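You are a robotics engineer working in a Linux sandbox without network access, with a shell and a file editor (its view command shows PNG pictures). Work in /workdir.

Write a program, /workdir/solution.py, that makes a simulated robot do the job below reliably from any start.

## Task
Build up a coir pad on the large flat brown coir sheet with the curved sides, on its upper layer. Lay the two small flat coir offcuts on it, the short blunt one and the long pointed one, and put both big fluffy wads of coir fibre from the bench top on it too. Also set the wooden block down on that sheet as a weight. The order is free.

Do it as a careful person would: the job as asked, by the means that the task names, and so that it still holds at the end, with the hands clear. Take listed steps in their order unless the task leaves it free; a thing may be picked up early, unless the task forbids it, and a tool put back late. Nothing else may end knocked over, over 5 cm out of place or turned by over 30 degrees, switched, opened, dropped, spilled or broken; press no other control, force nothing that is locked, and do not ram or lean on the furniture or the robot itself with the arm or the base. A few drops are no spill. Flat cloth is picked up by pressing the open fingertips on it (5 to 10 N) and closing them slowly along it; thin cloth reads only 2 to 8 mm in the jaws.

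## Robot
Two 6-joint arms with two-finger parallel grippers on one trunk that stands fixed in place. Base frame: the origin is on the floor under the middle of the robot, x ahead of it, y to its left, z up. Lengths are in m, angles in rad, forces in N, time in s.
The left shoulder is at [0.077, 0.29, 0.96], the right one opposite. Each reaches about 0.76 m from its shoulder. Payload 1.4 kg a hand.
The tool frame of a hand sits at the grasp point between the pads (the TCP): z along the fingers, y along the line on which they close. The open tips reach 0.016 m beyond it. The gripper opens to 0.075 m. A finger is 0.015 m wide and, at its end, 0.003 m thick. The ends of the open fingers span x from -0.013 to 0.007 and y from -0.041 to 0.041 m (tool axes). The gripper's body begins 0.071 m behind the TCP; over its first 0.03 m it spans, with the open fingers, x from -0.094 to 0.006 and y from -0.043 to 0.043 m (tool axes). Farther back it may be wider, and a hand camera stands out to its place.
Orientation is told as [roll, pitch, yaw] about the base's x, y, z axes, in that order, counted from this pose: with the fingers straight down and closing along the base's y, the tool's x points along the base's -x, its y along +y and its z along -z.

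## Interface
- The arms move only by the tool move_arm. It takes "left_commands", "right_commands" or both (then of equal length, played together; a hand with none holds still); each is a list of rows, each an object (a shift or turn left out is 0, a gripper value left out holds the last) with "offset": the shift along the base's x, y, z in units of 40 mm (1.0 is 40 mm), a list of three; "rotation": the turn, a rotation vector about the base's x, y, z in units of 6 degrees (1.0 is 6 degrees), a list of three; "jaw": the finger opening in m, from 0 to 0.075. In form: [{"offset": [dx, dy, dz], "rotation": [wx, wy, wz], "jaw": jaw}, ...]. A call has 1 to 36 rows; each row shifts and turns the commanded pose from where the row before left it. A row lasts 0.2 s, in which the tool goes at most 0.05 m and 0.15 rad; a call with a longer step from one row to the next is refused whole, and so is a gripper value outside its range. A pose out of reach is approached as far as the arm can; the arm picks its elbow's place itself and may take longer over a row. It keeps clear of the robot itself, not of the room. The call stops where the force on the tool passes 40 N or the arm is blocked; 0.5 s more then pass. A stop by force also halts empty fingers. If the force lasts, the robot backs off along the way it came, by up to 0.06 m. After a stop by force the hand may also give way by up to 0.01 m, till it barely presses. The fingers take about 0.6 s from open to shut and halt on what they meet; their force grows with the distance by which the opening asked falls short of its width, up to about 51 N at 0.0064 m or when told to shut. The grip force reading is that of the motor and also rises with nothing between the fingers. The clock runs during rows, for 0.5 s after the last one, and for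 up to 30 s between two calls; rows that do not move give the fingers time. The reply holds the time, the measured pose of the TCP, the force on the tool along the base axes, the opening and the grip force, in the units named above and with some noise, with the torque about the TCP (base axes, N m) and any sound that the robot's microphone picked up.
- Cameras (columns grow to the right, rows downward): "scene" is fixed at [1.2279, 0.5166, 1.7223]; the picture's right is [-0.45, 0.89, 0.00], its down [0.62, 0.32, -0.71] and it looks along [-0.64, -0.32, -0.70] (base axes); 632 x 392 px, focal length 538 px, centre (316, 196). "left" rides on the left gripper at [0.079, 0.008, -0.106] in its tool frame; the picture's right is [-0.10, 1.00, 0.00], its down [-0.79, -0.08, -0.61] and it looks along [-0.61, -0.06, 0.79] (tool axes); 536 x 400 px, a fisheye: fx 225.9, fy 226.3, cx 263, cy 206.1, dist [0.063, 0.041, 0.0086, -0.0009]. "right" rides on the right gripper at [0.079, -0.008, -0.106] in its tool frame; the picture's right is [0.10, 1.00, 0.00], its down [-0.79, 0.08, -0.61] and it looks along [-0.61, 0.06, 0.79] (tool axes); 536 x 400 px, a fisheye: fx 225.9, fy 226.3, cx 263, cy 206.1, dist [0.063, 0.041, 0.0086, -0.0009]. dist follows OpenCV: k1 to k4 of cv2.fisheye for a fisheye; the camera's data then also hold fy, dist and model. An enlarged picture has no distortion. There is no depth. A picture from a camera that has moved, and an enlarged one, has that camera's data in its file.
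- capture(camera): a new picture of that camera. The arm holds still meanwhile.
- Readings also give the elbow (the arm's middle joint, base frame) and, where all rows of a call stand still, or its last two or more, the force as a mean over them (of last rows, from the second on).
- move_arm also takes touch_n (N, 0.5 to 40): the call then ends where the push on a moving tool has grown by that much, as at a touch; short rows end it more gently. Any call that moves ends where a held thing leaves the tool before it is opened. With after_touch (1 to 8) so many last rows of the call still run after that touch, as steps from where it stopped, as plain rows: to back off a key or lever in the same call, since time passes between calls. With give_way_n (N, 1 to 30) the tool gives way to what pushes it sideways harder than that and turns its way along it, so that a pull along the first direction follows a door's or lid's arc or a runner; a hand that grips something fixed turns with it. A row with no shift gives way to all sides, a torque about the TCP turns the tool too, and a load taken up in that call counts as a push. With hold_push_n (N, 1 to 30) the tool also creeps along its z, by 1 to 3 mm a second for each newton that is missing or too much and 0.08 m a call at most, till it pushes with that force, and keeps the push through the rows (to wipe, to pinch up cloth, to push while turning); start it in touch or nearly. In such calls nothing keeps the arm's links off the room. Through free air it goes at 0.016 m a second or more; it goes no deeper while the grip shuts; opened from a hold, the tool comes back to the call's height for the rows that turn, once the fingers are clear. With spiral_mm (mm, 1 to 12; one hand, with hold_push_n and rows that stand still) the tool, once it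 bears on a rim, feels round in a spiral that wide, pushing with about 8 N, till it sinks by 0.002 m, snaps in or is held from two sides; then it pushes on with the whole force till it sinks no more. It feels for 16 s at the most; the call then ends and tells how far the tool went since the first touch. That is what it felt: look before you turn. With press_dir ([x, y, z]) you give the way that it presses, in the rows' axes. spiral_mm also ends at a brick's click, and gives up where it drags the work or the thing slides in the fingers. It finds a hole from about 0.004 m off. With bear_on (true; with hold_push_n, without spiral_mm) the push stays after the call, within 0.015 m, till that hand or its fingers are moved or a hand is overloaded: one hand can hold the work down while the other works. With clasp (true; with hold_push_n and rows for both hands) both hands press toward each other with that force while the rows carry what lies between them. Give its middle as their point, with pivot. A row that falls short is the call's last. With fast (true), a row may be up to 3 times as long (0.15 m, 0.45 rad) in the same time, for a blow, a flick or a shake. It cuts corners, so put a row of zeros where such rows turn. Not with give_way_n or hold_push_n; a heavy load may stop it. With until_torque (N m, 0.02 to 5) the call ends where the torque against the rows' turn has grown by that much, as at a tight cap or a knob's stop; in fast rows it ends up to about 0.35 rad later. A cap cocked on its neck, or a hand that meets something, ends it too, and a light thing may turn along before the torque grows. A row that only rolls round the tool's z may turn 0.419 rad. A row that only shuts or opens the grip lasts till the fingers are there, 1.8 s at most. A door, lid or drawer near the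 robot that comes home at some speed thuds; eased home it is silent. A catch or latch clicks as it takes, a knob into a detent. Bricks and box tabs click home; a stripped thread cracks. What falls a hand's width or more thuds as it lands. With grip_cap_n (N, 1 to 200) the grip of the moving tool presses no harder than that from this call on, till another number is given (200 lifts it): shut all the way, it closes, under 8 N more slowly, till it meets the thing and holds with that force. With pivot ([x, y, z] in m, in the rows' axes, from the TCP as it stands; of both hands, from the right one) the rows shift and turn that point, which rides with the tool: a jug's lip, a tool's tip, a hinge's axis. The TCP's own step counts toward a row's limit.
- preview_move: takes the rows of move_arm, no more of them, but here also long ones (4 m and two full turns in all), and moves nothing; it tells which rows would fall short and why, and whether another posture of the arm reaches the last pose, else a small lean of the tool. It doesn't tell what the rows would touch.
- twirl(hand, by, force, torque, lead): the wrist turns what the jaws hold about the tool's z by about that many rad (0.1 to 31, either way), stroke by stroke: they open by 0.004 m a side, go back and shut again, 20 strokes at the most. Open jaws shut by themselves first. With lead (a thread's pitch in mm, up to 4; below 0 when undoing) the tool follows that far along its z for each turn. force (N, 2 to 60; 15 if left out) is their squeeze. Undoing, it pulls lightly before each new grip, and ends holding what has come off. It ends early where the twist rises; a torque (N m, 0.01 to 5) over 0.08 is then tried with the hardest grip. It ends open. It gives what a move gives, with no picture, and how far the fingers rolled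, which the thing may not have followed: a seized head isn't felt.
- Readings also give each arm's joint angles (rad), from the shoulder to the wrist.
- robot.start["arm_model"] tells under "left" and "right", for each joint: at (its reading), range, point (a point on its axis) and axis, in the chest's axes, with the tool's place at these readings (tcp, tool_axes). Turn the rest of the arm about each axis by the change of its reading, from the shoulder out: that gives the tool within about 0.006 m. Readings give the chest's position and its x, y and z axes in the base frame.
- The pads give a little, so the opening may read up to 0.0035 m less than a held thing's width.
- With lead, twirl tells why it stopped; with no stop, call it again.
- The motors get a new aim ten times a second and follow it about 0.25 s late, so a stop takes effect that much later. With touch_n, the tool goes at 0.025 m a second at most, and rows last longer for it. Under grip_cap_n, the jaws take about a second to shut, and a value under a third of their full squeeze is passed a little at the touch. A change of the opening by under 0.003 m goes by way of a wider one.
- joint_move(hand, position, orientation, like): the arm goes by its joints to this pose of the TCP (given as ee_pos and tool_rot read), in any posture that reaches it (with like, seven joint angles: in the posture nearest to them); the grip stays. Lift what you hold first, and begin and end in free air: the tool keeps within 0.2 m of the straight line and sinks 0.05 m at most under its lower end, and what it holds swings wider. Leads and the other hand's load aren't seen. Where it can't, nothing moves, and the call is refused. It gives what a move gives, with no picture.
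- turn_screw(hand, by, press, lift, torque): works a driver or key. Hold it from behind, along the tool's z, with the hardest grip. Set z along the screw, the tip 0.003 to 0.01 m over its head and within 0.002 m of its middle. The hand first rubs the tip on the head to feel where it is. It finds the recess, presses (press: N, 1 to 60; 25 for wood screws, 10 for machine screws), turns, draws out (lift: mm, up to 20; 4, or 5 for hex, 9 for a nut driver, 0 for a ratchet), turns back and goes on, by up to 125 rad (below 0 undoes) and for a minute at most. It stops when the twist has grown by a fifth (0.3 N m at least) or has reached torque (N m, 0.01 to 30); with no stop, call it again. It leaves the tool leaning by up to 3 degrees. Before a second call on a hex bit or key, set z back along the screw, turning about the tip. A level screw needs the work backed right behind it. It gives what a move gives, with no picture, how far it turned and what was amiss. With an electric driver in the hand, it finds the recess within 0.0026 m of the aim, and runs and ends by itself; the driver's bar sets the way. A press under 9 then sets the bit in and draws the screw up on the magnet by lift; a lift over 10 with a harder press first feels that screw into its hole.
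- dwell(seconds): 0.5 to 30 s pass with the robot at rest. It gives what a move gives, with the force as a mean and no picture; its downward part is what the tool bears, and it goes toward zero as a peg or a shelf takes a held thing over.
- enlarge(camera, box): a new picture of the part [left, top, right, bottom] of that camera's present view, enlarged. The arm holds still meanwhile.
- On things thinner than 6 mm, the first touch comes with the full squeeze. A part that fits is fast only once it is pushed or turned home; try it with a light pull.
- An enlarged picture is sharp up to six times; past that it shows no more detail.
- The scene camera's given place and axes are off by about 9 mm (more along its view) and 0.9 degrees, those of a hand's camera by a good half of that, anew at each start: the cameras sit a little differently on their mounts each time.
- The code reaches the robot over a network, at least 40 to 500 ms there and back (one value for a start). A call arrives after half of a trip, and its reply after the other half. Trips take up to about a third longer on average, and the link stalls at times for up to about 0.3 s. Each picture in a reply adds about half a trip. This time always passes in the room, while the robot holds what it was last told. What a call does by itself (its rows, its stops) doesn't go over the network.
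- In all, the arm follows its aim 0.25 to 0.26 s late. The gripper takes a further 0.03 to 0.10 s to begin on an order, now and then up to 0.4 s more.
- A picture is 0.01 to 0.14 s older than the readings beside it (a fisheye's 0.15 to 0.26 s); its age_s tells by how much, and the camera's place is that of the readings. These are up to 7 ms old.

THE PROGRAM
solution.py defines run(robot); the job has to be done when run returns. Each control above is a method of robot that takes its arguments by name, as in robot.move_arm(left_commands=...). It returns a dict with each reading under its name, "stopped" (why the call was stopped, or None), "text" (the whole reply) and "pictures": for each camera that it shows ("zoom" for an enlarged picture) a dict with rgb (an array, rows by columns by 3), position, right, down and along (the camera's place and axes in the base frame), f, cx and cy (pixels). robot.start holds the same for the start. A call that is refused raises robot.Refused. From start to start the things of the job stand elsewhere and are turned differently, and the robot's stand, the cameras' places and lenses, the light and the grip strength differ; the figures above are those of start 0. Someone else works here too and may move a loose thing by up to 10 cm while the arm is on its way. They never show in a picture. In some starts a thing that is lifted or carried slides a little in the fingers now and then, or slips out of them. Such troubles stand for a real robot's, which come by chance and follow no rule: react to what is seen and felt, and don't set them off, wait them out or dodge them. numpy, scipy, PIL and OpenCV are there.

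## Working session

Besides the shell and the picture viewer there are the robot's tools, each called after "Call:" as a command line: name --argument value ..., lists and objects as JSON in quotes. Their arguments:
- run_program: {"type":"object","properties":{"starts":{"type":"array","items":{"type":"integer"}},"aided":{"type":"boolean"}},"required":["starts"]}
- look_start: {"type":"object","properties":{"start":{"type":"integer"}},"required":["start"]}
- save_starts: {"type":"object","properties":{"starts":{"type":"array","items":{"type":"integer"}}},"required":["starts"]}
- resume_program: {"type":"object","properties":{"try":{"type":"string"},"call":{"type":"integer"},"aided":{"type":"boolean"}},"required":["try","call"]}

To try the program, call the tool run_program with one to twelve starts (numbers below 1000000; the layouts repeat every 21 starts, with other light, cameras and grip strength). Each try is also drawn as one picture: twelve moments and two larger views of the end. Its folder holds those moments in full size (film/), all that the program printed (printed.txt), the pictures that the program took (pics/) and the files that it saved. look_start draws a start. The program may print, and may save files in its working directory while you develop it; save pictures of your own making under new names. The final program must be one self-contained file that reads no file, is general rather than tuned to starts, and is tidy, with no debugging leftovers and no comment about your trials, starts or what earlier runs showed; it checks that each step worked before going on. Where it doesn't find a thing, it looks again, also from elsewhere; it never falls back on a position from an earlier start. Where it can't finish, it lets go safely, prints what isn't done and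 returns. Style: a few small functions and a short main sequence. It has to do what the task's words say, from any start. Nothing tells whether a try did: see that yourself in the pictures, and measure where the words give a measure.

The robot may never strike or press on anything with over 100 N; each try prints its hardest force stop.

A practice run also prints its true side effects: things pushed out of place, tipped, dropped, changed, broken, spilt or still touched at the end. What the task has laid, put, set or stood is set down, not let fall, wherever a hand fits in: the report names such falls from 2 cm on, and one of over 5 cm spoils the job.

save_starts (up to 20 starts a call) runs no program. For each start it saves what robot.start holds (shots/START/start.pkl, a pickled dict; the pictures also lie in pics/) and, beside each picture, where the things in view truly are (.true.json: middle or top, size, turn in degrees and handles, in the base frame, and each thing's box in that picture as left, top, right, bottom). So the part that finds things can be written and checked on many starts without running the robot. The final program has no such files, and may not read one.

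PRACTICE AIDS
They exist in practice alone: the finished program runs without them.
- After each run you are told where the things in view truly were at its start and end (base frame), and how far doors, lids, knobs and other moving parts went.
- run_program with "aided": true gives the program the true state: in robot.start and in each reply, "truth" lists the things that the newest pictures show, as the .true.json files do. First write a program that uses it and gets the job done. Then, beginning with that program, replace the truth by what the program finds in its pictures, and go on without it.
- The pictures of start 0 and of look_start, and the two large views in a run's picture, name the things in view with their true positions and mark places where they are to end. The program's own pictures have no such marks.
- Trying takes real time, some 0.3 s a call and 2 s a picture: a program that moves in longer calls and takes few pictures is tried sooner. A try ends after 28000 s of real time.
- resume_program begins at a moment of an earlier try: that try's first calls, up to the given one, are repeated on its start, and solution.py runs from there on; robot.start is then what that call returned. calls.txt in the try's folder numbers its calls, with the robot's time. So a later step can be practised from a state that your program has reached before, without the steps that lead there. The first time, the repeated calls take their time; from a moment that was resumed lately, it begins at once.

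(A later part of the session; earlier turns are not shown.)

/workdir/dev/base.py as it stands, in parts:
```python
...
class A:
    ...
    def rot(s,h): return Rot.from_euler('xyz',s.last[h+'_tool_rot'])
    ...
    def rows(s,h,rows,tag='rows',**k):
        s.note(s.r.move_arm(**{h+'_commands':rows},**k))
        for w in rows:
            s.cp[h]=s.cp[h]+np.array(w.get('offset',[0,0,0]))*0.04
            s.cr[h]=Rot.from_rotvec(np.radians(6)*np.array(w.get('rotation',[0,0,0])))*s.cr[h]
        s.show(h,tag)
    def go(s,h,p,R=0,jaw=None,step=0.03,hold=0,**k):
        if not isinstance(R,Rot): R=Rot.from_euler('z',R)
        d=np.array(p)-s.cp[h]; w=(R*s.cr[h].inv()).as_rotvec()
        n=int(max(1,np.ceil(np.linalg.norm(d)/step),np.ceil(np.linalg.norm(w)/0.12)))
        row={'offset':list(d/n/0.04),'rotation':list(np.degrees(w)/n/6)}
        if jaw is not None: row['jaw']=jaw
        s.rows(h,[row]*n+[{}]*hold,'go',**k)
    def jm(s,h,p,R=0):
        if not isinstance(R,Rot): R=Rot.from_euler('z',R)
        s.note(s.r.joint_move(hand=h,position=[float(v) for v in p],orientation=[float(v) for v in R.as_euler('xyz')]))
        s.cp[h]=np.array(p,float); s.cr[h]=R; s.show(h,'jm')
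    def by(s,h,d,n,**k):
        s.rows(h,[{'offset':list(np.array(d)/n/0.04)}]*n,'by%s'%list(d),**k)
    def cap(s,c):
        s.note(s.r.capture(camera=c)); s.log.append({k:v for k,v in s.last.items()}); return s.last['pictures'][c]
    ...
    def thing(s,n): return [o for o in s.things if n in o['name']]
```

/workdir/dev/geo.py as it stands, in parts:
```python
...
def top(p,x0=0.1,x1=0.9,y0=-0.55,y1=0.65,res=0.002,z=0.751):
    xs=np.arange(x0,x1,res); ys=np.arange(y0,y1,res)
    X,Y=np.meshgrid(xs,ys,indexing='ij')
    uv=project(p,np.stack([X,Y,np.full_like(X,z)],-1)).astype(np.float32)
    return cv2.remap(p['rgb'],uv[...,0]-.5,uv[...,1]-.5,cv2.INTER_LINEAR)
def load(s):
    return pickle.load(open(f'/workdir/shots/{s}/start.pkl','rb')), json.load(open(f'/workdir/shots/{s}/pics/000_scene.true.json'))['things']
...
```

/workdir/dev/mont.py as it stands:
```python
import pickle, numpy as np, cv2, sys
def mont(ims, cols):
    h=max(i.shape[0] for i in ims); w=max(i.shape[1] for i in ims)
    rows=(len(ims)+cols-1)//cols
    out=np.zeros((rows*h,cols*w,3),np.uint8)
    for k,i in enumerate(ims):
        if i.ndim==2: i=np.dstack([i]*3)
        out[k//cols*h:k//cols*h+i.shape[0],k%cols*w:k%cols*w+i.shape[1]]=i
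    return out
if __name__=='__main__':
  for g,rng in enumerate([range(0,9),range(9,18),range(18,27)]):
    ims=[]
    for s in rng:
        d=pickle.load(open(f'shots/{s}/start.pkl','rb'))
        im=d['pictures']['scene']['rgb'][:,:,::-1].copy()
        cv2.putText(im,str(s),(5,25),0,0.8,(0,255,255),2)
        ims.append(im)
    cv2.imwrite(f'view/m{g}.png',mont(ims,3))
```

```bash
cd /workdir; ls runs runs/006*; cat runs/006*/log.txt | cut -c1-250
```

```text
runs:
003_start17
004_start0
005_start0
006_start0
006_start11
006_start2

runs/006_start0:
calls.txt
caps.pkl
film
film.png
log.txt
pics
printed.txt
solution.py

runs/006_start11:
calls.txt
caps.pkl
film
film.png
log.txt
pics
printed.txt
solution.py

runs/006_start2:
calls.txt
caps.pkl
film
film.png
log.txt
pics
printed.txt
solution.py
go t 2.2 [0.2989 0.3524 0.9973] e [-1.1  2.4 -2.7] [0.5 0.4 0.3] F [-4.0, -2.2, -3.9] M [0.06, -0.02, 0.05] g 0.0749 0.1 
go t 5.4 [ 0.4785 -0.2516  0.8711] e [-1.5 -1.6  0.1] [-0.1  0.1  0.4] F [-3.0, 0.8, 0.3] M [-0.05, -0.02, 0.05] g 0.0749 0.1 
by[0, 0, -0.02] t 6.4 [ 0.4816 -0.2513  0.8546] e [ 1.6 -1.3  3.6] [-0.2 -0.5  0.4] F [-0.6, -0.6, 2.2] M [-0.01, 0.08, 0.07] g 0.0749 0.0 
by[0, 0, -0.02] t 7.2 [ 0.4819 -0.2508  0.833 ] e [ 1.9 -0.8  2. ] [-0.2 -0.5  0.3] F [3.5, -0.9, 1.1] M [0.0, 0.1, 0.07] g 0.0749 0.1 
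by[0, 0, -0.02] t 8.0 [ 0.4831 -0.2515  0.8148] e [ 3.1 -1.5  3.8] [-0.2 -0.5  0.2] F [-5.2, 0.6, 1.5] M [-0.02, 0.05, 0.02] g 0.0749 0.0 
by[0, 0, -0.02] t 8.8 [ 0.4828 -0.2515  0.7957] e [ 2.8 -1.5  4.7] [-0.1 -0.4  0.2] F [-4.8, -0.3, 1.7] M [-0.03, 0.05, 0.0] g 0.0749 0.0 
by[0, 0, 0.02] t 9.7 [ 0.4753 -0.2513  0.8021] e [-4.7 -1.3 -8.9] [-0.1  1.6  0.1] F [1.7, -0.1, -4.6] M [-0.02, -0.06, 0.03] g 0.0749 0.0 
by[0, 0, 0.02] t 10.5 [ 0.4781 -0.2501  0.8239] e [-1.9 -0.1 -7.1] [-0.2  1.   0.3] F [1.1, 0.0, -3.1] M [0.0, -0.03, 0.07] g 0.0749 0.1 
by[0, 0, 0.02] t 11.3 [ 0.477  -0.2509  0.8426] e [-3.  -0.9 -8.4] [-0.1  1.   0.2] F [4.9, -0.2, -2.2] M [0.01, -0.04, 0.07] g 0.0749 0.0 
by[0, 0, 0.02] t 12.1 [ 0.477  -0.2501  0.862 ] e [-3.  -0.1 -9. ] [-0.1  1.1  0.2] F [0.6, -0.8, -1.8] M [-0.02, -0.03, 0.07] g 0.0749 0.1 
by[0, 0, -0.003] t 12.9 [ 0.478  -0.2501  0.8622] e [-2.  -0.1 -5.8] [-0.2  0.9  0.2] F [-5.4, -0.6, -1.9] M [-0.02, -0.01, 0.02] g 0.0749 0.2 
by[0, 0, -0.003] t 13.7 [ 0.4788 -0.2501  0.8623] e [-1.2 -0.1 -2.7] [-0.1  0.7  0.2] F [1.0, 0.2, -0.1] M [-0.02, 0.02, 0.07] g 0.0749 0.0 
by[0, 0, -0.003] t 14.5 [ 0.4805 -0.2493  0.8621] e [0.5 0.7 0.1] [-0.2  0.2  0.2] F [4.7, -0.4, 1.6] M [-0.03, 0.05, 0.07] g 0.0749 0.0 
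by[0, 0, -0.003] t 15.3 [ 0.4801 -0.2504  0.8597] e [ 0.1 -0.4  0.7] [-0.2  0.2  0.1] F [3.2, 0.4, 1.3] M [-0.01, 0.03, -0.01] g 0.0749 0.1 
by[0, 0, -0.003] t 16.2 [ 0.4806 -0.2504  0.858 ] e [ 0.6 -0.4  2. ] [-0.1 -0.   0.1] F [1.8, 0.2, 1.6] M [-0.04, 0.06, 0.02] g 0.0749 0.0 
by[0, 0, 0.003] t 17.0 [ 0.4806 -0.2505  0.8582] e [ 0.6 -0.5 -0.8] [-0.1 -0.   0.1] F [-1.3, -0.1, -0.5] M [-0.04, -0.01, 0.02] g 0.0749 0.0 
by[0, 0, 0.003] t 17.8 [ 0.4785 -0.2498  0.8584] e [-1.5  0.2 -3.6] [-0.2  0.5  0.2] F [2.7, 0.0, -1.8] M [-0.07, -0.03, 0.04] g 0.0749 0.0 
by[0, 0, 0.003] t 18.6 [ 0.4778 -0.2503  0.8591] e [-2.2 -0.3 -5.9] [-0.1  0.7  0.1] F [-2.0, 0.5, -1.3] M [0.01, -0.03, 0.02] g 0.0749 0.0 
by[0, 0, 0.003] t 19.4 [ 0.4783 -0.2499  0.862 ] e [-1.7  0.1 -6. ] [-0.1  0.8  0.2] F [-1.9, -0.4, -2.0] M [-0.04, -0.03, 0.05] g 0.0749 0.1 
by[0, 0, 0.003] t 20.2 [ 0.4777 -0.2497  0.8641] e [-2.3  0.3 -6.9] [-0.2  1.1  0.2] F [-2.6, -0.8, -2.1] M [-0.04, -0.05, 0.04] g 0.0749 0.2 
dwell t 23.8 [ 0.4779 -0.2499  0.8643] e [-2.1  0.1 -6.7] [-0.1  1.1  0.2] F [0.1, 0.6, -2.0] M [0.0, 0.0, 0.04] g 0.0749 0.0 
{'stopped': None, 'text': 'every row is in reach', 'every row is in reach': '', 'truth': [{'name': 'narrow coir offcut', 'centre': [0.48, -0.25, 0.751], 'corners': [[0.518, -0.253, 0.751], [0.514, -0.226, 0.751], [0.438, -0.246, 0.751], [0.45, -0.277
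by[0, 0, -0.08] t 25.1 [ 0.4822 -0.2504  0.7955] e [ 2.2 -0.4  4.5] [-0.1 -0.6  0. ] F [-0.6, 0.0, 2.4] M [-0.02, 0.07, 0.01] g 0.0749 0.0 
by[0, 0, 0] t 26.4 [ 0.4821 -0.25    0.7955] e [2.1 0.  4.5] [-0.1 -0.6  0. ] F [-0.9, -1.3, 2.7] M [0.0, 0.03, 0.0] g 0.0749 0.0 
by[0, 0, 0.08] t 27.7 [ 0.4768 -0.2513  0.8635] e [-3.2 -1.3 -7.5] [-0.2  1.  -0.1] F [-4.3, 0.4, -1.7] M [-0.02, -0.07, -0.06] g 0.0749 0.0 
by[0, 0, 0] t 28.9 [ 0.4769 -0.2511  0.8637] e [-3.1 -1.1 -7.3] [-0.2  0.9 -0.1] F [-1.8, -0.7, -1.0] M [-0.02, -0.06, -0.04] g 0.0749 0.0 
jm t 30.0 [ 0.4831 -0.2506  0.8166] e [ 3.1 -0.6  5.6] [-0.1 -0.6 -0.1] F [-0.3, -0.4, 2.0] M [-0.05, 0.02, 0.0] g 0.0749 0.0 
by[0, 0, 0] t 31.2 [ 0.483  -0.2504  0.8166] e [ 3.  -0.4  5.6] [-0.2 -0.5 -0.1] F [0.0, 0.6, 1.0] M [-0.05, 0.02, -0.01] g 0.0749 0.0 
go t 33.4 [ 0.4802 -0.2499  0.9419] e [ 0.2  0.1 -9.1] [-0.2  1.2  0. ] F [1.6, -0.6, -1.1] M [-0.04, -0.04, 0.02] g 0.0749 0.0 
go t 35.0 [ 0.4991 -0.1606  0.9519] e [-15.9 -51.6  -0.1] [ 0.2 -0.5  0.4] F [-2.3, -0.9, 0.6] M [0.0, 0.03, 0.0] g 0.0749 0.0 
go t 36.9 [ 0.4999 -0.1608  0.8366] e [-15.1 -51.8   4.6] [ 0.3 -1.   0.3] F [-1.1, 1.1, 1.8] M [0.04, 0.02, 0.02] g 0.0749 0.0 
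go t 39.1 [ 0.3809 -0.1984  0.8296] e [-14.1 -49.4  -2.4] [0.1 0.2 0. ] F [4.0, 1.4, -0.4] M [-0.01, 0.05, 0.0] g 0.0749 0.0 
go t 41.3 [ 0.4634 -0.3031  0.8106] e [-16.6 -53.1  -0.4] [-0.3 -0.6 -0.1] F [-5.5, 0.9, -0.9] M [-0.01, -0.01, -0.03] g 0.0749 0.1 
go t 44.7 [ 0.4631 -0.3026  0.9508] e [-16.9 -52.6  -0.2] [ 0.2 -0.2 -0.5] F [-3.0, -0.4, -0.9] M [0.02, 0.01, -0.02] g 0.0749 0.1 
go t 46.0 [ 0.4767 -0.2443  0.9503] e [ -38.3 -135.3   -1.7] [ 0.4 -0.4  0.3] F [-0.2, -0.8, 0.0] M [-0.02, -0.02, 0.06] g 0.0749 0.1 
go t 48.2 [ 0.48   -0.2425  0.8337] e [ -35.  -133.5    1.7] [ 0.4 -0.9  0.1] F [-0.1, -0.8, 1.2] M [-0.02, 0.02, 0.04] g 0.0749 0.1 
go t 50.4 [ 0.3569 -0.2838  0.8258] e [ -38.1 -134.8   -6.2] [ 0.2  0.4 -0.1] F [2.2, 1.1, -0.6] M [0.0, 0.02, -0.05] g 0.0749 0.1 
go t 52.6 [ 0.4404 -0.3824  0.8084] e [ -39.6 -132.4   -2.6] [-0.1 -0.4 -0.1] F [-3.9, 1.5, 1.2] M [-0.04, -0.04, -0.04] g 0.0749 0.1 
go t 56.6 [ 0.4413 -0.3857  0.9393] e [ -38.7 -135.7  -11.7] [ 0.3  1.3 -0.3] F [-0.9, -0.1, -1.8] M [0.0, -0.01, -0.05] g 0.0749 0.0 
go t 58.7 [ 0.4758 -0.2446  0.9508] e [ -39.2 -135.6   -1.2] [0.5 0.2 0.4] F [-6.8, -1.7, -1.7] M [0.05, -0.02, 0.04] g 0.0749 0.1 
go t 60.9 [ 0.4786 -0.2443  0.8345] e [ -36.4 -135.3    2.5] [ 0.6 -0.3  0.3] F [0.9, 0.0, 1.8] M [0.05, 0.02, 0.01] g 0.0749 0.0 
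go t 63.1 [ 0.3563 -0.2814  0.8258] e [ -38.7 -132.4   -6.2] [0.3 0.8 0. ] F [3.9, 1.7, -0.3] M [0.04, 0.01, -0.05] g 0.0749 0.1 
go t 65.2 [ 0.4393 -0.3806  0.8101] e [ -40.7 -130.6   -0.9] [0.2 0.  0. ] F [-3.8, 1.9, 0.2] M [0.05, -0.04, -0.05] g 0.0749 0.1 
go t 1.8 [0.2998 0.3509 0.9965] e [-0.2  0.9 -3.5] [0.5 0.3 0.3] F [1.3, -0.3, -0.2] M [0.07, -0.05, 0.05] g 0.075 0.1 
go t 5.0 [ 0.3813 -0.2992  0.8755] e [1.3 0.8 4.5] [-0.2 -0.4  0.5] F [-0.6, 0.3, 0.6] M [0.04, 0.01, 0.01] g 0.075 0.1 
by[0, 0, -0.02] t 6.0 [ 0.3818 -0.299   0.8554] e [1.8 1.  4.4] [-0.2 -0.2  0.5] F [-3.7, 0.0, 0.8] M [0.02, 0.1, 0.07] g 0.075 0.1 
by[0, 0, -0.02] t 6.8 [ 0.3828 -0.2995  0.8343] e [2.8 0.5 3.3] [-0.2 -0.2  0.5] F [1.4, 0.3, 2.3] M [0.01, 0.06, 0.01] g 0.075 0.1 
by[0, 0, -0.02] t 7.6 [ 0.3831 -0.3002  0.8146] e [ 3.1 -0.2  3.6] [-0.2 -0.2  0.4] F [0.6, -0.4, 1.2] M [0.03, 0.05, 0.0] g 0.075 0.1 
by[0, 0, -0.02] t 8.4 [ 0.3828 -0.3003  0.795 ] e [ 2.8 -0.3  4. ] [-0.2 -0.4  0.4] F [-0.2, 0.8, 2.2] M [0.01, 0.08, 0.06] g 0.075 0.2 
by[0, 0, 0.02] t 9.2 [ 0.3753 -0.2995  0.8069] e [-4.7  0.5 -4.1] [-0.   1.   0.2] F [-0.4, 0.1, -2.9] M [-0.01, -0.08, 0.09] g 0.075 0.0 
by[0, 0, 0.02] t 10.0 [ 0.3768 -0.3006  0.8274] e [-3.2 -0.6 -3.6] [-0.1  0.6  0.2] F [-1.4, 1.0, -1.4] M [0.01, -0.05, -0.02] g 0.075 0.1 
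by[0, 0, 0.02] t 10.8 [ 0.3775 -0.3005  0.8464] e [-2.5 -0.5 -4.6] [-0.1  0.7  0.1] F [-0.2, 0.3, -2.9] M [-0.02, -0.03, -0.02] g 0.075 0.1 
by[0, 0, 0.02] t 11.6 [ 0.3783 -0.3     0.8669] e [-1.7  0.  -4.1] [-0.   0.7  0.2] F [-3.7, 0.1, -2.0] M [-0.04, -0.06, 0.05] g 0.075 0.0 
by[0, 0, -0.003] t 12.4 [ 0.3787 -0.3007  0.8666] e [-1.3 -0.7 -1.4] [-0.1  0.6  0.1] F [-0.3, 0.1, 0.1] M [0.0, 0.06, 0.01] g 0.075 0.0 
by[0, 0, -0.003] t 13.2 [ 0.3805 -0.3005  0.8666] e [ 0.5 -0.5  1.6] [-0.1  0.2  0.2] F [-0.8, -0.3, 0.8] M [0.02, 0.07, 0.07] g 0.075 0.0 
by[0, 0, -0.003] t 14.0 [ 0.3821 -0.3012  0.8656] e [ 2.1 -1.2  3.6] [-0.2 -0.2  0.1] F [-0.6, 0.2, 2.1] M [0.0, 0.07, 0.03] g 0.075 0.0 
by[0, 0, -0.003] t 14.8 [ 0.3822 -0.3012  0.8636] e [ 2.2 -1.2  4.6] [-0.2 -0.4  0.1] F [-0.5, 0.4, 2.2] M [-0.03, 0.05, 0.03] g 0.075 0.0 
by[0, 0, -0.003] t 15.6 [ 0.3823 -0.3008  0.8612] e [ 2.3 -0.8  5.2] [-0.2 -0.5  0.2] F [0.4, 0.0, 1.4] M [0.02, 0.07, 0.03] g 0.075 0.0 
by[0, 0, 0.003] t 16.4 [ 0.3823 -0.3009  0.8613] e [ 2.3 -0.9  2.3] [-0.2 -0.4  0.1] F [0.4, 0.0, 1.3] M [-0.03, 0.02, 0.01] g 0.075 0.0 
by[0, 0, 0.003] t 17.2 [ 0.3808 -0.3005  0.8614] e [ 0.8 -0.5 -0.6] [-0.1 -0.   0.2] F [-0.1, 0.2, -0.8] M [-0.01, -0.03, 0.07] g 0.075 0.1 
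by[0, 0, 0.003] t 18.0 [ 0.3782 -0.3     0.8618] e [-1.8  0.  -3.2] [-0.1  0.6  0.2] F [0.4, -0.6, -2.3] M [0.02, -0.02, 0.03] g 0.075 0.0 
by[0, 0, 0.003] t 18.8 [ 0.3776 -0.3002  0.8638] e [-2.4 -0.2 -4.2] [-0.1  0.8  0.1] F [-0.1, 0.7, -2.3] M [0.01, -0.08, 0.03] g 0.075 0.0 
by[0, 0, 0.003] t 19.6 [ 0.3777 -0.3002  0.8667] e [-2.3 -0.2 -4.3] [-0.1  0.8  0.1] F [-0.2, -0.6, -1.7] M [-0.04, -0.08, 0.07] g 0.075 0.1 
dwell t 23.2 [ 0.378  -0.3002  0.8668] e [-2.  -0.2 -4.2] [-0.   0.7  0.1] F [-0.7, 0.4, -1.0] M [-0.01, -0.04, 0.06] g 0.075 0.1 
{'stopped': None, 'text': 'every row is in reach', 'every row is in reach': '', 'truth': [{'name': 'narrow coir offcut', 'centre': [0.38, -0.3, 0.751], 'corners': [[0.418, -0.303, 0.751], [0.414, -0.276, 0.751], [0.338, -0.296, 0.751], [0.35, -0.327,
by[0, 0, -0.08] t 24.5 [ 0.3821 -0.301   0.7949] e [ 2.1 -1.   3.9] [-0.2 -0.4  0.1] F [0.2, 0.5, 2.2] M [0.03, 0.08, -0.01] g 0.075 0.1 
by[0, 0, 0] t 25.7 [ 0.382  -0.3008  0.7949] e [ 2.  -0.8  3.9] [-0.2 -0.4  0.1] F [-0.6, 0.7, 2.1] M [0.0, 0.01, 0.01] g 0.075 0.1 
by[0, 0, 0.08] t 27.1 [ 0.3785 -0.3006  0.8659] e [-1.5 -0.6 -5.1] [-0.   0.7  0. ] F [0.0, 0.2, -3.1] M [-0.03, -0.04, 0.04] g 0.075 0.0 
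by[0, 0, 0] t 28.3 [ 0.3783 -0.3006  0.866 ] e [-1.7 -0.6 -5. ] [-0.   0.8  0. ] F [0.2, 0.3, -1.5] M [0.02, -0.06, 0.04] g 0.075 0.1 
jm t 29.3 [ 0.3819 -0.3011  0.8147] e [ 1.9 -1.1  3.7] [-0.2 -0.4  0. ] F [-1.5, 0.7, 1.5] M [0.01, 0.11, -0.03] g 0.075 0.0 
by[0, 0, 0] t 30.5 [ 0.3818 -0.3006  0.8146] e [ 1.8 -0.6  3.6] [-0.2 -0.4  0.1] F [-0.4, 0.0, 1.9] M [0.0, 0.01, 0.04] g 0.075 0.0 
go t 32.7 [ 0.3798 -0.2992  0.9471] e [-0.2  0.8 -3.9] [0.  0.7 0.1] F [1.6, -0.5, -1.7] M [0.02, -0.06, 0.04] g 0.075 0.1 
go t 34.8 [ 0.4131 -0.1568  0.9545] e [-1.9  2.2  2.5] [ 0.5 -0.2  0.2] F [-5.4, -1.3, -1.3] M [0.03, -0.02, 0.04] g 0.075 0.0 
go t 36.8 [ 0.4155 -0.1569  0.8384] e [0.5 2.1 6.4] [ 0.6 -0.4  0.1] F [-0.9, 0.4, 1.8] M [0.04, 0.06, 0.02] g 0.075 0.0 
go t 39.0 [ 0.294  -0.1964  0.8316] e [-1.   2.6 -0.4] [ 0.2  0.6 -0.3] F [1.6, 0.9, -0.5] M [0.07, 0.04, -0.07] g 0.075 0.0 
go t 41.1 [ 0.3808 -0.3002  0.8143] e [ 0.8 -0.2  3.3] [-0.2 -0.4 -0.3] F [-3.5, 1.6, 0.9] M [-0.03, 0.0, -0.05] g 0.075 0.1 
go t 44.5 [ 0.3783 -0.3002  0.9451] e [-1.7 -0.2 -5.9] [ 0.1  0.5 -0.4] F [-0.7, -0.9, -1.1] M [0.01, -0.04, -0.07] g 0.075 0.0 
go t 46.6 [ 0.4124 -0.1597  0.9532] e [-2.6 -0.7  1.2] [ 0.7 -0.6  0.4] F [-5.3, -2.0, -1.9] M [0.09, -0.02, 0.03] g 0.075 0.1 
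go t 48.8 [ 0.4152 -0.1576  0.8382] e [0.2 1.4 6.2] [ 0.7 -0.5  0.3] F [0.8, -0.1, 1.2] M [0.02, 0.02, 0.03] g 0.075 0.0 
go t 51.0 [ 0.2951 -0.1982  0.8292] e [ 0.1  0.8 -2.8] [0.3 0.5 0.2] F [4.0, 0.2, -0.9] M [0.02, 0.04, 0.05] g 0.075 0.1 
go t 53.2 [ 0.3784 -0.2986  0.8121] e [-1.6  1.4  1.1] [-0.  -0.4 -0.3] F [-4.4, 0.6, 0.3] M [0.0, -0.04, -0.04] g 0.075 0.0 
go t 57.1 [ 0.3783 -0.301   0.9466] e [-1.7 -1.  -4.4] [ 0.   0.9 -0.5] F [0.3, -0.8, -1.7] M [0.03, -0.05, -0.06] g 0.075 0.0 
go t 59.3 [ 0.4143 -0.1564  0.9552] e [-0.7  2.6  3.2] [0.7 0.  0.3] F [-4.9, -2.4, -2.4] M [0.07, -0.04, 0.05] g 0.075 0.0 
go t 61.4 [ 0.4151 -0.1557  0.8365] e [0.1 3.3 4.5] [ 0.8 -0.2  0.2] F [-0.3, 0.9, 1.5] M [0.06, 0.04, 0.01] g 0.075 0.1 
go t 63.6 [ 0.2947 -0.1987  0.8309] e [-0.3  0.3 -1.1] [0.2 0.8 0.2] F [3.1, 1.3, -0.7] M [0.02, 0.1, 0.03] g 0.075 0.0 
go t 65.7 [ 0.3773 -0.2995  0.8126] e [-2.7  0.5  1.6] [ 0.1 -0.  -0.3] F [-3.0, 0.2, 1.4] M [0.02, -0.01, -0.04] g 0.075 0.0 
go t 2.1 [0.3006 0.3501 0.9976] e [ 0.6  0.1 -2.4] [-0.   0.8  0.3] F [0.0, -1.3, -2.4] M [0.06, -0.04, 0.08] g 0.075 0.0 
go t 5.4 [ 0.3821 -0.249   0.8744] e [2.1 1.  3.4] [-0.1 -0.8  0.5] F [0.1, 1.1, 1.1] M [-0.03, 0.02, 0.03] g 0.075 0.1 
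by[0, 0, -0.02] t 6.7 [ 0.3816 -0.2488  0.8543] e [1.6 1.2 3.3] [-0.1 -0.7  0.5] F [0.5, 0.0, 3.5] M [-0.01, 0.08, 0.04] g 0.075 0.0 
by[0, 0, -0.02] t 7.6 [ 0.3818 -0.2491  0.8335] e [1.8 0.9 2.5] [-0.1 -0.7  0.5] F [-3.2, 0.7, 1.7] M [-0.03, 0.05, 0.0] g 0.075 0.0 
by[0, 0, -0.02] t 8.5 [ 0.3821 -0.2491  0.814 ] e [2.1 0.9 3. ] [-0.1 -0.7  0.5] F [1.2, 0.7, 1.8] M [-0.02, 0.03, 0.01] g 0.075 0.0 
by[0, 0, -0.02] t 9.5 [ 0.3812 -0.249   0.7929] e [1.2 1.  1.9] [-0.1 -0.6  0.4] F [0.2, 1.2, 2.8] M [-0.01, 0.06, 0.01] g 0.075 0.1 
by[0, 0, 0.02] t 10.4 [ 0.3748 -0.2497  0.805 ] e [-5.2  0.3 -6. ] [-0.2  1.   0.3] F [-2.0, 0.0, -1.6] M [-0.02, -0.04, 0.06] g 0.075 0.0 
by[0, 0, 0.02] t 11.3 [ 0.3781 -0.2503  0.8266] e [-1.9 -0.3 -4.4] [-0.2  0.5  0.2] F [0.1, 0.4, -1.5] M [-0.01, -0.04, 0.0] g 0.075 0.0 
by[0, 0, 0.02] t 12.2 [ 0.3775 -0.2496  0.8458] e [-2.5  0.4 -5.2] [-0.1  0.8  0.3] F [0.0, -0.1, -1.6] M [-0.01, -0.02, 0.09] g 0.075 0.1 
by[0, 0, 0.02] t 13.2 [ 0.3776 -0.2503  0.8663] e [-2.4 -0.3 -4.7] [-0.1  0.8  0.2] F [-0.5, 0.1, -2.7] M [-0.02, -0.08, 0.01] g 0.075 0.0 
by[0, 0, -0.003] t 14.1 [ 0.3781 -0.2496  0.866 ] e [-1.9  0.4 -2. ] [-0.1  0.6  0.3] F [0.6, 0.1, -0.1] M [-0.01, 0.05, 0.03] g 0.075 0.0 
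by[0, 0, -0.003] t 15.1 [ 0.3806 -0.2501  0.8658] e [ 0.6 -0.1  0.8] [-0.1  0.1  0.2] F [2.0, 0.3, 0.7] M [0.01, 0.06, 0.01] g 0.075 0.0 
by[0, 0, -0.003] t 16.0 [ 0.3809 -0.25    0.8641] e [0.9 0.  2.1] [-0.1 -0.1  0.2] F [1.0, 0.2, 0.9] M [-0.01, 0.0, 0.0] g 0.075 0.1 
by[0, 0, -0.003] t 16.9 [ 0.3811 -0.2502  0.8623] e [ 1.1 -0.2  3.3] [-0.1 -0.3  0.1] F [0.6, 0.6, 2.4] M [-0.03, 0.06, -0.05] g 0.075 0.2 
by[0, 0, -0.003] t 17.9 [ 0.3814 -0.2503  0.8602] e [ 1.4 -0.3  4.2] [-0.2 -0.5  0.2] F [-0.2, 0.2, 1.1] M [0.0, 0.02, 0.0] g 0.075 0.0 
by[0, 0, 0.003] t 18.8 [ 0.3802 -0.2503  0.8605] e [ 0.2 -0.3  1.5] [-0.1 -0.2  0.1] F [1.2, 1.5, -0.2] M [-0.02, -0.02, -0.05] g 0.075 0.1 
by[0, 0, 0.003] t 19.8 [ 0.3778 -0.2499  0.8605] e [-2.2  0.1 -1.5] [-0.1  0.3  0.2] F [-1.3, 0.0, -1.7] M [-0.05, -0.02, 0.03] g 0.075 0.1 
by[0, 0, 0.003] t 20.7 [ 0.3775 -0.2505  0.8621] e [-2.5 -0.5 -2.9] [-0.2  0.6  0.1] F [-1.7, -0.4, -2.4] M [0.0, -0.03, 0.05] g 0.075 0.2 
by[0, 0, 0.003] t 21.6 [ 0.3771 -0.2503  0.8636] e [-2.9 -0.3 -4.4] [-0.1  0.8  0.2] F [0.3, 1.1, -1.8] M [-0.05, -0.05, -0.02] g 0.075 0.0 
by[0, 0, 0.003] t 22.6 [ 0.377  -0.2503  0.8661] e [-3.  -0.3 -4.9] [-0.2  0.9  0.2] F [-0.4, 0.4, -2.2] M [-0.02, -0.03, 0.04] g 0.075 0.0 
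dwell t 26.3 [ 0.3772 -0.2501  0.8662] e [-2.8 -0.1 -4.8] [-0.1  0.8  0.2] F [0.4, 0.3, -1.1] M [-0.03, 0.0, 0.05] g 0.075 0.0 
{'stopped': None, 'text': 'every row is in reach', 'every row is in reach': '', 'truth': [{'name': 'narrow coir offcut', 'centre': [0.38, -0.25, 0.751], 'corners': [[0.418, -0.253, 0.751], [0.414, -0.226, 0.751], [0.338, -0.245, 0.751], [0.35, -0.277
by[0, 0, -0.08] t 27.8 [ 0.382  -0.2501  0.7954] e [ 2.  -0.1  4.4] [-0.1 -0.6  0.1] F [0.0, 0.2, 2.8] M [-0.04, 0.05, 0.04] g 0.075 0.0 
by[0, 0, 0] t 29.1 [ 0.3819 -0.2502  0.7953] e [ 1.9 -0.2  4.3] [-0.1 -0.6  0.1] F [-0.4, 1.3, 0.9] M [-0.01, 0.01, 0.0] g 0.075 0.2 
by[0, 0, 0.08] t 30.8 [ 0.376  -0.2497  0.8673] e [-4.   0.3 -3.7] [-0.1  0.8  0.2] F [-1.2, 0.3, -0.9] M [-0.03, -0.02, 0.0] g 0.075 0.1 
by[0, 0, 0] t 32.2 [ 0.376  -0.2498  0.8674] e [-4.   0.2 -3.6] [-0.1  0.8  0.2] F [0.0, 0.0, -1.5] M [0.02, -0.03, 0.02] g 0.075 0.1 
jm t 33.5 [ 0.3827 -0.2502  0.8149] e [ 2.7 -0.2  3.9] [-0.1 -0.6  0.1] F [0.6, -0.3, 2.8] M [-0.03, 0.06, 0.0] g 0.075 0.1 
by[0, 0, 0] t 34.9 [ 0.3825 -0.2498  0.8147] e [2.5 0.2 3.7] [-0.1 -0.6  0.1] F [0.6, 0.7, 2.3] M [-0.02, 0.05, 0.06] g 0.075 0.1 
go t 37.3 [ 0.3781 -0.25    0.9443] e [-1.9  0.  -6.7] [-0.2  0.9  0.1] F [-0.2, 0.3, -2.6] M [-0.04, -0.07, 0.02] g 0.075 0.1 
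go t 39.8 [ 0.4134 -0.1095  0.9513] e [-1.6 -0.5 -0.7] [ 0.2 -0.2  0.1] F [-5.0, -1.8, -1.5] M [0.03, -0.02, 0.04] g 0.075 0.1 
go t 42.1 [ 0.4155 -0.1087  0.8374] e [0.5 0.3 5.4] [ 0.3 -0.6  0. ] F [-0.7, -0.5, 1.6] M [-0.03, 0.0, 0.02] g 0.075 0.1 
go t 44.6 [ 0.2972 -0.1495  0.8305] e [ 2.2 -0.5 -1.5] [-0.   0.4  0.1] F [3.7, 1.2, -1.0] M [0.0, 0.04, 0.01] g 0.075 0.0 
go t 47.0 [ 0.3778 -0.2482  0.8126] e [-2.2  1.8  1.6] [-0.1 -0.  -0.2] F [-4.2, 0.7, 0.3] M [0.0, -0.01, -0.03] g 0.075 0.0 
go t 50.7 [ 0.3787 -0.2499  0.9454] e [-1.3  0.1 -5.6] [-0.1  0.9 -0.7] F [-0.4, -0.3, -1.5] M [0.05, -0.02, -0.03] g 0.075 0.1 
go t 53.2 [ 0.4139 -0.1093  0.9542] e [-1.1 -0.3  2.2] [ 0.3 -0.1  0.2] F [-5.3, -2.8, -2.2] M [0.01, -0.02, 0.05] g 0.075 0.1 
go t 55.6 [ 0.4163 -0.1084  0.8376] e [1.3 0.6 5.6] [ 0.5 -0.4  0.1] F [-0.1, -0.1, 0.8] M [0.04, 0.05, 0.01] g 0.075 0.0 
go t 58.1 [ 0.2962 -0.1488  0.8314] e [ 1.2  0.2 -0.6] [-0.   0.6 -0. ] F [2.7, 1.2, -0.6] M [0.04, 0.04, 0.01] g 0.075 0.0 
go t 60.6 [ 0.3809 -0.2482  0.8121] e [0.9 1.8 1.1] [ 0.1 -0.3 -0.3] F [-4.3, 0.4, 1.3] M [0.01, -0.02, -0.05] g 0.075 0.0 
go t 64.9 [ 0.3779 -0.2517  0.9464] e [-2.1 -1.7 -4.6] [-0.2  1.1 -0.4] F [-0.2, 0.3, -1.3] M [0.03, -0.05, -0.02] g 0.075 0.0 
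go t 67.3 [ 0.415  -0.1097  0.9541] e [-0.  -0.7  2.1] [0.3 0.1 0.3] F [-4.4, -3.2, -2.0] M [0.03, 0.01, 0.03] g 0.075 0.2 
go t 69.8 [ 0.4165 -0.1086  0.836 ] e [1.5 0.4 4. ] [ 0.5 -0.2  0.1] F [0.6, 0.0, 0.5] M [-0.03, 0.03, -0.01] g 0.075 0.1 
go t 72.3 [ 0.2956 -0.1506  0.8303] e [ 0.6 -1.6 -1.7] [-0.2  0.8  0.2] F [3.1, 1.5, -0.6] M [0.01, 0.03, 0.06] g 0.075 0.0 
go t 74.8 [ 0.3773 -0.2505  0.8128] e [-2.7 -0.5  1.8] [ 0.1  0.1 -0.1] F [-3.4, -0.5, -0.1] M [0.01, 0.02, -0.02] g 0.075 0.1 
```

```bash
cd /workdir; python3 - <<'E'
import pickle
L=pickle.load(open('runs/006_start0/caps.pkl','rb'))
print([k for k in L[-1] if not k.startswith(('left_','right_'))])
for k in L[-1]:
    if k not in L[0]: print(k,L[-1][k])
E
sed -n 33,48p runs/006_start0/calls.txt
```

```text
['stopped', 'text', 'time_s', 'chest position', 'chest axes', 'truth', 'pictures', 'arm_model', "left joints allow a turn about the tool's z of", "right joints allow a turn about the tool's z of", 'taken', 'right hand out of reach, approached as far as the arm can']
right hand out of reach, approached as far as the arm can row 3 (row 3: joint 4 at its end (1 is at the shoulder); short by 0.027 m and 0.0 rad)
33 33.4 s move_arm
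34 33.5 s capture
35 35.0 s move_arm
36 35.0 s capture
37 36.9 s move_arm
38 37.0 s capture
39 39.1 s move_arm
40 39.2 s capture
41 41.3 s move_arm
42 41.4 s capture
43 44.7 s move_arm
44 44.8 s capture
45 46.0 s move_arm
46 46.1 s capture
47 48.2 s move_arm
48 48.3 s capture
```

```bash
cd /workdir; cat > dev/sfm.py <<'E'
import sys,pickle,numpy as np,cv2
from scipy.spatial.transform import Rotation as Rot
from scipy.optimize import least_squares
from scipy.sparse import lil_matrix
from geo import *
np.set_printoptions(precision=2,suppress=True,linewidth=200)
RES=0.001
def analyse(L,h,verbose=True):
    L=[l for l in L if h in l['pictures']]
    sh=[o for l in L for o in l['truth'] if 'long' in o['name']][0]['centre']
    x0,x1,y0,y1=sh[0]-0.2,sh[0]+0.22,sh[1]-0.28,sh[1]+0.1
    F=[];sift=cv2.SIFT_create(contrastThreshold=0.008)
    for l in L:
        p=l['pictures'][h]; im=top(p,x0,x1,y0,y1,RES); g=cv2.cvtColor(im,cv2.COLOR_RGB2GRAY)
        f=im.astype(float); m=((f[...,0]-f[...,2])>0.4*f[...,0])&(f[...,0]>90)
        m=cv2.dilate(m.astype(np.uint8),np.ones((7,7)))
        k,d=sift.detectAndCompute(g,m)
        P=np.array([[x0+q.pt[1]*RES,y0+q.pt[0]*RES,0.751] for q in k]).reshape(-1,3)
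        F.append((P,d,p,np.array(l[h+'_ee_pos'])))
    M=[];bf=cv2.BFMatcher()
    for i in range(len(F)):
        for j in range(i):
            if len(F[i][0])<10 or len(F[j][0])<10: continue
            mm=[(a.queryIdx,a.trainIdx) for a,b in bf.knnMatch(F[i][1],F[j][1],2) if a.distance<0.75*b.distance]
            if len(mm)<10: continue
            mm=np.array(mm);A=F[i][0][mm[:,0]];B=F[j][0][mm[:,1]]
            H,inl=cv2.findHomography(A[:,:2]*1000,B[:,:2]*1000,cv2.RANSAC,1.2)
            if H is None or inl.sum()<12: continue
            idx=np.random.permutation(np.flatnonzero(inl))[:60]
            M.append((i,j,A[idx]-F[i][2]['position'],B[idx]-F[j][2]['position']))
    n=len(F)
    def hit(i,x,d):
        R=Rot.from_rotvec(x[6*i:6*i+3]); c=F[i][3]+x[6*i+3:6*i+6]+R.apply(F[i][2]['position']-F[i][3]); d=R.apply(d)
        return c[:2]+d[:,:2]*((0.752-c[2])/d[:,2:3])
    def res(x):
        r=[]
        for i,j,a,b in M:
            A=hit(i,x,a);B=hit(j,x,b); s=np.sqrt(A.var(0).sum()+B.var(0).sum())/np.sqrt(a[:,:2].var(0).sum()+b[:,:2].var(0).sum())
            r.append(((A-B)/s).ravel()/0.0005)
        return np.concatenate(r+[(x.reshape(-1,6)/[.2,.2,.2,.01,.01,.01]).ravel()])
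    S=lil_matrix((len(res(np.zeros(6*n))),6*n),dtype=int);o=0
    for i,j,a,b in M:
        S[o:o+2*len(a),6*i:6*i+6]=1;S[o:o+2*len(a),6*j:6*j+6]=1;o+=2*len(a)
    for k in range(6*n): S[o+k,k]=1
    from scipy.optimize._numdiff import approx_derivative
    r=least_squares(res,np.zeros(6*n),jac=lambda x:approx_derivative(res,x,sparsity=S,method='2-point').toarray(),loss='soft_l1',x_scale=np.tile([.05]*3+[.005]*3,n),max_nfev=12)
    x=r.x.reshape(-1,6)
    for i,l in enumerate(L):
        Rt=Rot.from_euler('xyz',l[h+'_tool_rot']).as_matrix()@np.diag([-1,1,-1])
        if verbose: print(i,sum(len(m[2]) for m in M if i in m[:2]),np.array(l[h+'_joint angles'])[[0,1,3,4,5,6]],'base',np.degrees(x[i,:3]),'tool',np.degrees(x[i,:3])@Rt,'mm',x[i,3:]*1000)
    return x
if __name__=='__main__':
    analyse(pickle.load(open(sys.argv[1]+'/caps.pkl','rb')),sys.argv[2])
E
time python3 dev/sfm.py runs/006_start0 right;  python3 dev/sfm.py runs/006_start2 right; python3 dev/sfm.py runs/006_start11 right
```

```text
0 827 [0.02 0.68 1.35 1.11 1.57 1.28] base [-0.1  -3.2   2.31] tool [-3.03 -1.06 -2.3 ] mm [-1.11 -3.81  2.42]
1 551 [0.02 0.78 1.48 0.87 1.57 1.29] base [-0.27 -3.26  2.07] tool [-3.05 -1.2  -2.06] mm [-0.31 -5.18  1.63]
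2 818 [0.02 0.69 1.36 1.11 1.57 1.29] base [-0.11 -3.15  2.17] tool [-2.98 -1.06 -2.16] mm [-1.08 -3.71  1.75]
3 710 [0.02 0.75 1.45 0.93 1.57 1.29] base [-0.22 -3.27  2.11] tool [-3.07 -1.15 -2.1 ] mm [-0.47 -4.2   1.61]
4 871 [0.02 0.68 1.06 1.42 1.57 1.29] base [ 0.06 -2.99  2.11] tool [-2.87 -0.86 -2.1 ] mm [-0.84 -4.84  2.68]
5 873 [0.21 0.83 0.77 1.54 1.57 1.48] base [ 0.47 -2.87  1.98] tool [-2.88 -0.39 -1.98] mm [-0.93 -1.26  2.82]
6 814 [0.21 0.83 1.23 1.06 1.57 1.48] base [ 0.54 -3.13  2.08] tool [-3.15 -0.37 -2.09] mm [-0.29 -1.07  1.41]
7 855 [0.18 0.41 1.96 0.78 1.57 1.45] base [ 0.8  -2.51  2.22] tool [-2.63  0.03 -2.22] mm [-0.91 -1.03  2.57]
8 259 [-0.11  0.7   1.57  0.86  1.57  1.17] base [ 0.42 -1.69  1.83] tool [-1.76 -0.07 -1.81] mm [-0.45 -6.91  3.55]
9 901 [-0.01  0.73  0.94  1.46  1.57  0.  ] base [-0.3  -3.14  1.92] tool [ 0.27 -3.13 -1.94] mm [ 3.04 -1.66  1.25]
10 853 [0.12 0.83 0.76 1.54 1.57 0.11] base [ 0.1  -3.1   2.04] tool [-0.1  -3.09 -2.07] mm [2.88 0.89 0.36]
11 822 [0.12 0.85 1.2  1.08 1.57 0.12] base [ 0.03 -3.18  1.9 ] tool [-0.05 -3.17 -1.92] mm [ 4.37  0.74 -0.26]
12 647 [0.04 0.43 1.94 0.78 1.57 0.04] base [-0.21 -3.55  1.94] tool [ 0.22 -3.55 -1.95] mm [ 1.63  1.88 -0.05]
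13 740 [-0.19  0.75  1.48  0.9   1.57 -0.19] base [-0.76 -3.21  2.17] tool [ 0.73 -3.22 -2.17] mm [ 3.41 -3.42 -0.99]
14 398 [-0.11  0.46  1.41  1.29  1.57 -1.68] base [-0.09 -3.61  1.99] tool [ 3.6   0.11 -2.01] mm [-1.84  2.53  0.98]
15 957 [ 0.23  0.63  1.11  1.41  1.56 -1.35] base [ 0.71 -3.64  2.05] tool [ 3.63 -0.68 -2.09] mm [-2.24  9.15  1.83]
16 907 [ 0.23  0.7   1.45  0.98  1.56 -1.35] base [ 0.56 -3.71  2.08] tool [ 3.69 -0.55 -2.12] mm [-1.38 10.24  0.59]
17 575 [ 0.2   0.31  2.12  0.73  1.56 -1.37] base [ 0.35 -3.75  2.22] tool [ 3.74 -0.32 -2.24] mm [-2.86 10.38  1.75]
18 68 [-0.1   0.58  1.77  0.79  1.57 -1.67] base [ 1.33 -0.52  1.06] tool [ 0.51 -1.33 -1.06] mm [-0.61  1.28  1.38]
0 930 [0.03 0.3  1.9  0.92 1.57 1.29] base [-2.59 -1.66  0.86] tool [-0.8  -2.96 -0.9 ] mm [-3.16 -3.78 -1.19]
1 594 [0.02 0.46 2.04 0.63 1.57 1.29] base [-2.79 -1.86  0.87] tool [-0.96 -3.21 -0.9 ] mm [-3.77 -3.05 -2.35]
2 917 [0.03 0.32 1.92 0.92 1.57 1.3 ] base [-2.71 -1.59  0.79] tool [-0.71 -3.07 -0.74] mm [-3.49 -4.73 -1.42]
3 726 [0.02 0.42 2.01 0.7  1.57 1.3 ] base [-2.71 -1.81  0.78] tool [-0.94 -3.11 -0.8 ] mm [-3.76 -3.56 -2.14]
4 961 [0.02 0.25 1.69 1.22 1.57 1.3 ] base [-2.81 -1.42  0.78] tool [-0.53 -3.11 -0.73] mm [-2.   -4.86 -0.05]
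5 894 [0.38 0.48 1.34 1.32 1.57 1.66] base [-1.66 -2.16  0.3 ] tool [-1.58 -2.22 -0.31] mm [ 0.15 -0.94  0.87]
6 889 [0.38 0.58 1.65 0.9  1.57 1.66] base [-2.29 -2.83  0.42] tool [-2.03 -3.01 -0.46] mm [-3.27  2.15 -0.91]
7 900 [0.41 0.19 2.25 0.71 1.57 1.68] base [-2.64 -3.2   0.42] tool [-2.29 -3.46 -0.4 ] mm [-4.34 -0.11 -0.08]
8 718 [0.03 0.41 2.02 0.7  1.57 1.31] base [-2.77 -1.9   0.86] tool [-1.02 -3.2  -0.86] mm [-4.22 -3.17 -2.01]
9 850 [0.14 0.38 1.51 1.27 1.57 0.15] base [-2.69 -2.51  0.55] tool [ 2.66 -2.54 -0.5 ] mm [ 1.49 -4.53  0.44]
10 961 [0.45 0.7  0.98 1.46 1.57 0.44] base [-1.52 -2.6   0.54] tool [ 1.52 -2.59 -0.56] mm [ 3.98 -0.62  1.07]
11 975 [0.45 0.75 1.36 1.02 1.57 0.45] base [-1.99 -3.05  0.56] tool [ 1.99 -3.04 -0.6 ] mm [ 1.22  1.97 -0.65]
12 634 [0.49 0.34 2.04 0.76 1.57 0.49] base [-2.06 -3.52  0.58] tool [ 2.07 -3.52 -0.56] mm [ 0.94 -0.45 -0.08]
13 862 [0.14 0.53 1.84 0.76 1.57 0.14] base [-2.79 -2.69  0.78] tool [ 2.77 -2.7  -0.8 ] mm [ 1.29 -1.96 -0.82]
14 559 [ 0.28  0.25  1.68  1.23  1.57 -1.28] base [-1.51 -2.89  0.48] tool [ 2.9   1.5  -0.44] mm [ 3.28  1.55 -0.3 ]
15 990 [ 0.58  0.62  1.11  1.41  1.57 -0.99] base [-0.29 -2.86  0.54] tool [ 2.86  0.3  -0.55] mm [5.48 4.22 2.77]
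16 900 [ 0.58  0.69  1.47  0.97  1.57 -0.99] base [-1.38 -3.16  0.66] tool [ 3.15  1.38 -0.69] mm [3.62 9.05 1.92]
17 988 [ 0.68  0.3   2.1   0.75  1.56 -0.89] base [-1.13 -3.6   0.58] tool [ 3.6   1.15 -0.55] mm [3.2  6.88 2.07]
18 414 [ 0.29  0.42  2.02  0.7   1.57 -1.28] base [-2.06 -3.03  0.76] tool [ 3.03  2.05 -0.77] mm [3.35 5.93 0.88]
0 884 [-0.12  0.31  1.88  0.94  1.57  1.14] base [-0.59 -2.44  0.62] tool [-2.15 -1.29 -0.62] mm [ 2.27 -5.87  0.17]
1 520 [-0.13  0.47  2.02  0.64  1.57  1.15] base [-0.52 -2.42  0.54] tool [-2.17 -1.21 -0.53] mm [ 2.75 -7.15 -3.69]
2 875 [-0.13  0.34  1.9   0.92  1.57  1.15] base [-0.4  -2.4   0.58] tool [-2.17 -1.09 -0.57] mm [ 2.36 -6.31 -1.02]
3 676 [-0.13  0.43  2.    0.71  1.57  1.15] base [-0.47 -2.41  0.47] tool [-2.17 -1.16 -0.47] mm [ 2.76 -6.99 -2.91]
4 840 [-0.12  0.26  1.66  1.23  1.57  1.15] base [-0.6  -2.45  0.37] tool [-2.16 -1.29 -0.36] mm [ 2.43 -6.96  3.11]
5 749 [0.27 0.41 1.42 1.3  1.56 1.54] base [-0.03 -2.25  0.42] tool [-2.14 -0.69 -0.44] mm [4.52 2.79 3.22]
6 803 [0.27 0.53 1.74 0.87 1.56 1.54] base [ 0.03 -2.32  0.57] tool [-2.22 -0.65 -0.59] mm [ 4.41  2.53 -1.73]
7 799 [0.24 0.13 2.32 0.7  1.57 1.52] base [ 0.1  -2.44  0.53] tool [-2.36 -0.61 -0.54] mm [-1.52  0.65 -2.62]
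8 614 [-0.13  0.42  2.    0.71  1.57  1.16] base [-0.56 -2.49  0.57] tool [-2.23 -1.25 -0.57] mm [ 2.66 -5.92 -2.7 ]
9 749 [-0.    0.36  1.54  1.25  1.57  0.  ] base [-0.05 -2.4   0.25] tool [ 0.03 -2.4  -0.25] mm [ 0.31 -1.97  1.68]
10 861 [0.34 0.58 1.17 1.37 1.56 0.33] base [ 0.33 -2.15  0.39] tool [-0.32 -2.14 -0.42] mm [2.57 7.72 1.87]
11 950 [0.34 0.67 1.49 0.96 1.56 0.34] base [ 0.3  -2.19  0.35] tool [-0.29 -2.18 -0.37] mm [ 3.11  6.62 -3.67]
12 485 [0.35 0.28 2.15 0.73 1.56 0.34] base [ 0.54 -1.61  0.4 ] tool [-0.53 -1.61 -0.41] mm [-1.71  4.2  -4.32]
13 908 [0.   0.51 1.87 0.75 1.57 0.01] base [ 0.02 -2.36  0.45] tool [-0.03 -2.36 -0.45] mm [ 1.15 -1.   -4.37]
14 366 [ 0.13  0.21  1.73  1.22  1.57 -1.43] base [ 0.07 -2.01  0.32] tool [ 2.01 -0.09 -0.32] mm [-5.63 -1.76  2.82]
15 832 [ 0.48  0.5   1.29  1.34  1.56 -1.09] base [ 0.39 -1.82  0.43] tool [ 1.82 -0.38 -0.46] mm [-4.12  8.14  1.9 ]
16 922 [ 0.48  0.6   1.62  0.91  1.56 -1.09] base [ 0.37 -1.91  0.56] tool [ 1.91 -0.36 -0.59] mm [-4.04  7.72 -3.24]
17 909 [ 0.55  0.2   2.23  0.72  1.56 -1.03] base [ 0.57 -2.    0.33] tool [ 2.   -0.56 -0.35] mm [-9.54  4.77 -3.9 ]
18 278 [ 0.14  0.38  2.07  0.69  1.57 -1.43] base [ 0.14 -1.78  0.51] tool [ 1.78 -0.15 -0.51] mm [-4.73 -1.22 -2.97]
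real	0m16.679s
user	0m19.956s
sys	0m0.365s
```

```bash
cd /workdir; cat dev/base.py > solution.py; cat >> solution.py <<'E'
def desc(o): return (o['centre'],o['top_z'],o['lies_open'])
def trial(a,name,tilt,gap,push,D):
    h='right'
    o=a.thing(name)[0]; q=np.array(o['own_corners']); ax=q[2]+q[3]-q[0]-q[1]; c=q.mean(0); c[2]=0.751
    yaw=np.arctan2(ax[1],ax[0])-np.pi/2
    R=D.inv()*Rot.from_euler('z',yaw)*Rot.from_euler('x',tilt,degrees=True)
    a.p('TRIAL',tilt,gap,push,desc(o))
    a.jm(h,c+[0,0,0.06],R)
    a.go(h,c+[-0.002,0,0.025],R,jaw=gap)
    e=(a.rot(h)*R.inv()).inv()
    a.go(h,c+[-0.002,0,0.018],e*R,jaw=gap)
    a.rows(h,[{}]*8,'press',hold_push_n=push)
    n=int(gap/0.004)
    a.rows(h,[{'jaw':j} for j in np.linspace(gap,0,n+1)[1:]],'close',hold_push_n=push)
    a.cap(h); a.p(desc(a.thing(name)[0]))
    a.by(h,[0,0,0.07],6)
    print(tilt,gap,push,'->',a.last[h+'_finger_gap'],desc(a.thing(name)[0]))
    a.jm(h,c+[0,0,0.04],R)
    a.go(h,c+[0,0,0.017],R)
    a.rows(h,[{'jaw':j} for j in np.linspace(0.008,0.04,6)],'open')
    a.by(h,[0,0,0.06],4)
    print('    after',desc(a.thing(name)[0]))
def run(robot):
    a=A(robot); h='right'
    c=np.array(a.thing('narrow')[0]['centre'])
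    a.go(h,c+[0,0,0.12],np.radians(-73))
    D=Rot.from_rotvec([-0.27,-3.26,2.07],degrees=True)
    for t,g,p in [(0,0.05,7),(1,0.05,7),(-1,0.05,7),(2,0.05,7),(-2,0.05,7),(0,0.03,7),(2,0.03,7),(-2,0.03,7),(0,0.06,9)]:
        trial(a,'narrow',t,g,p,D)
E
```

```text
(no output)
```

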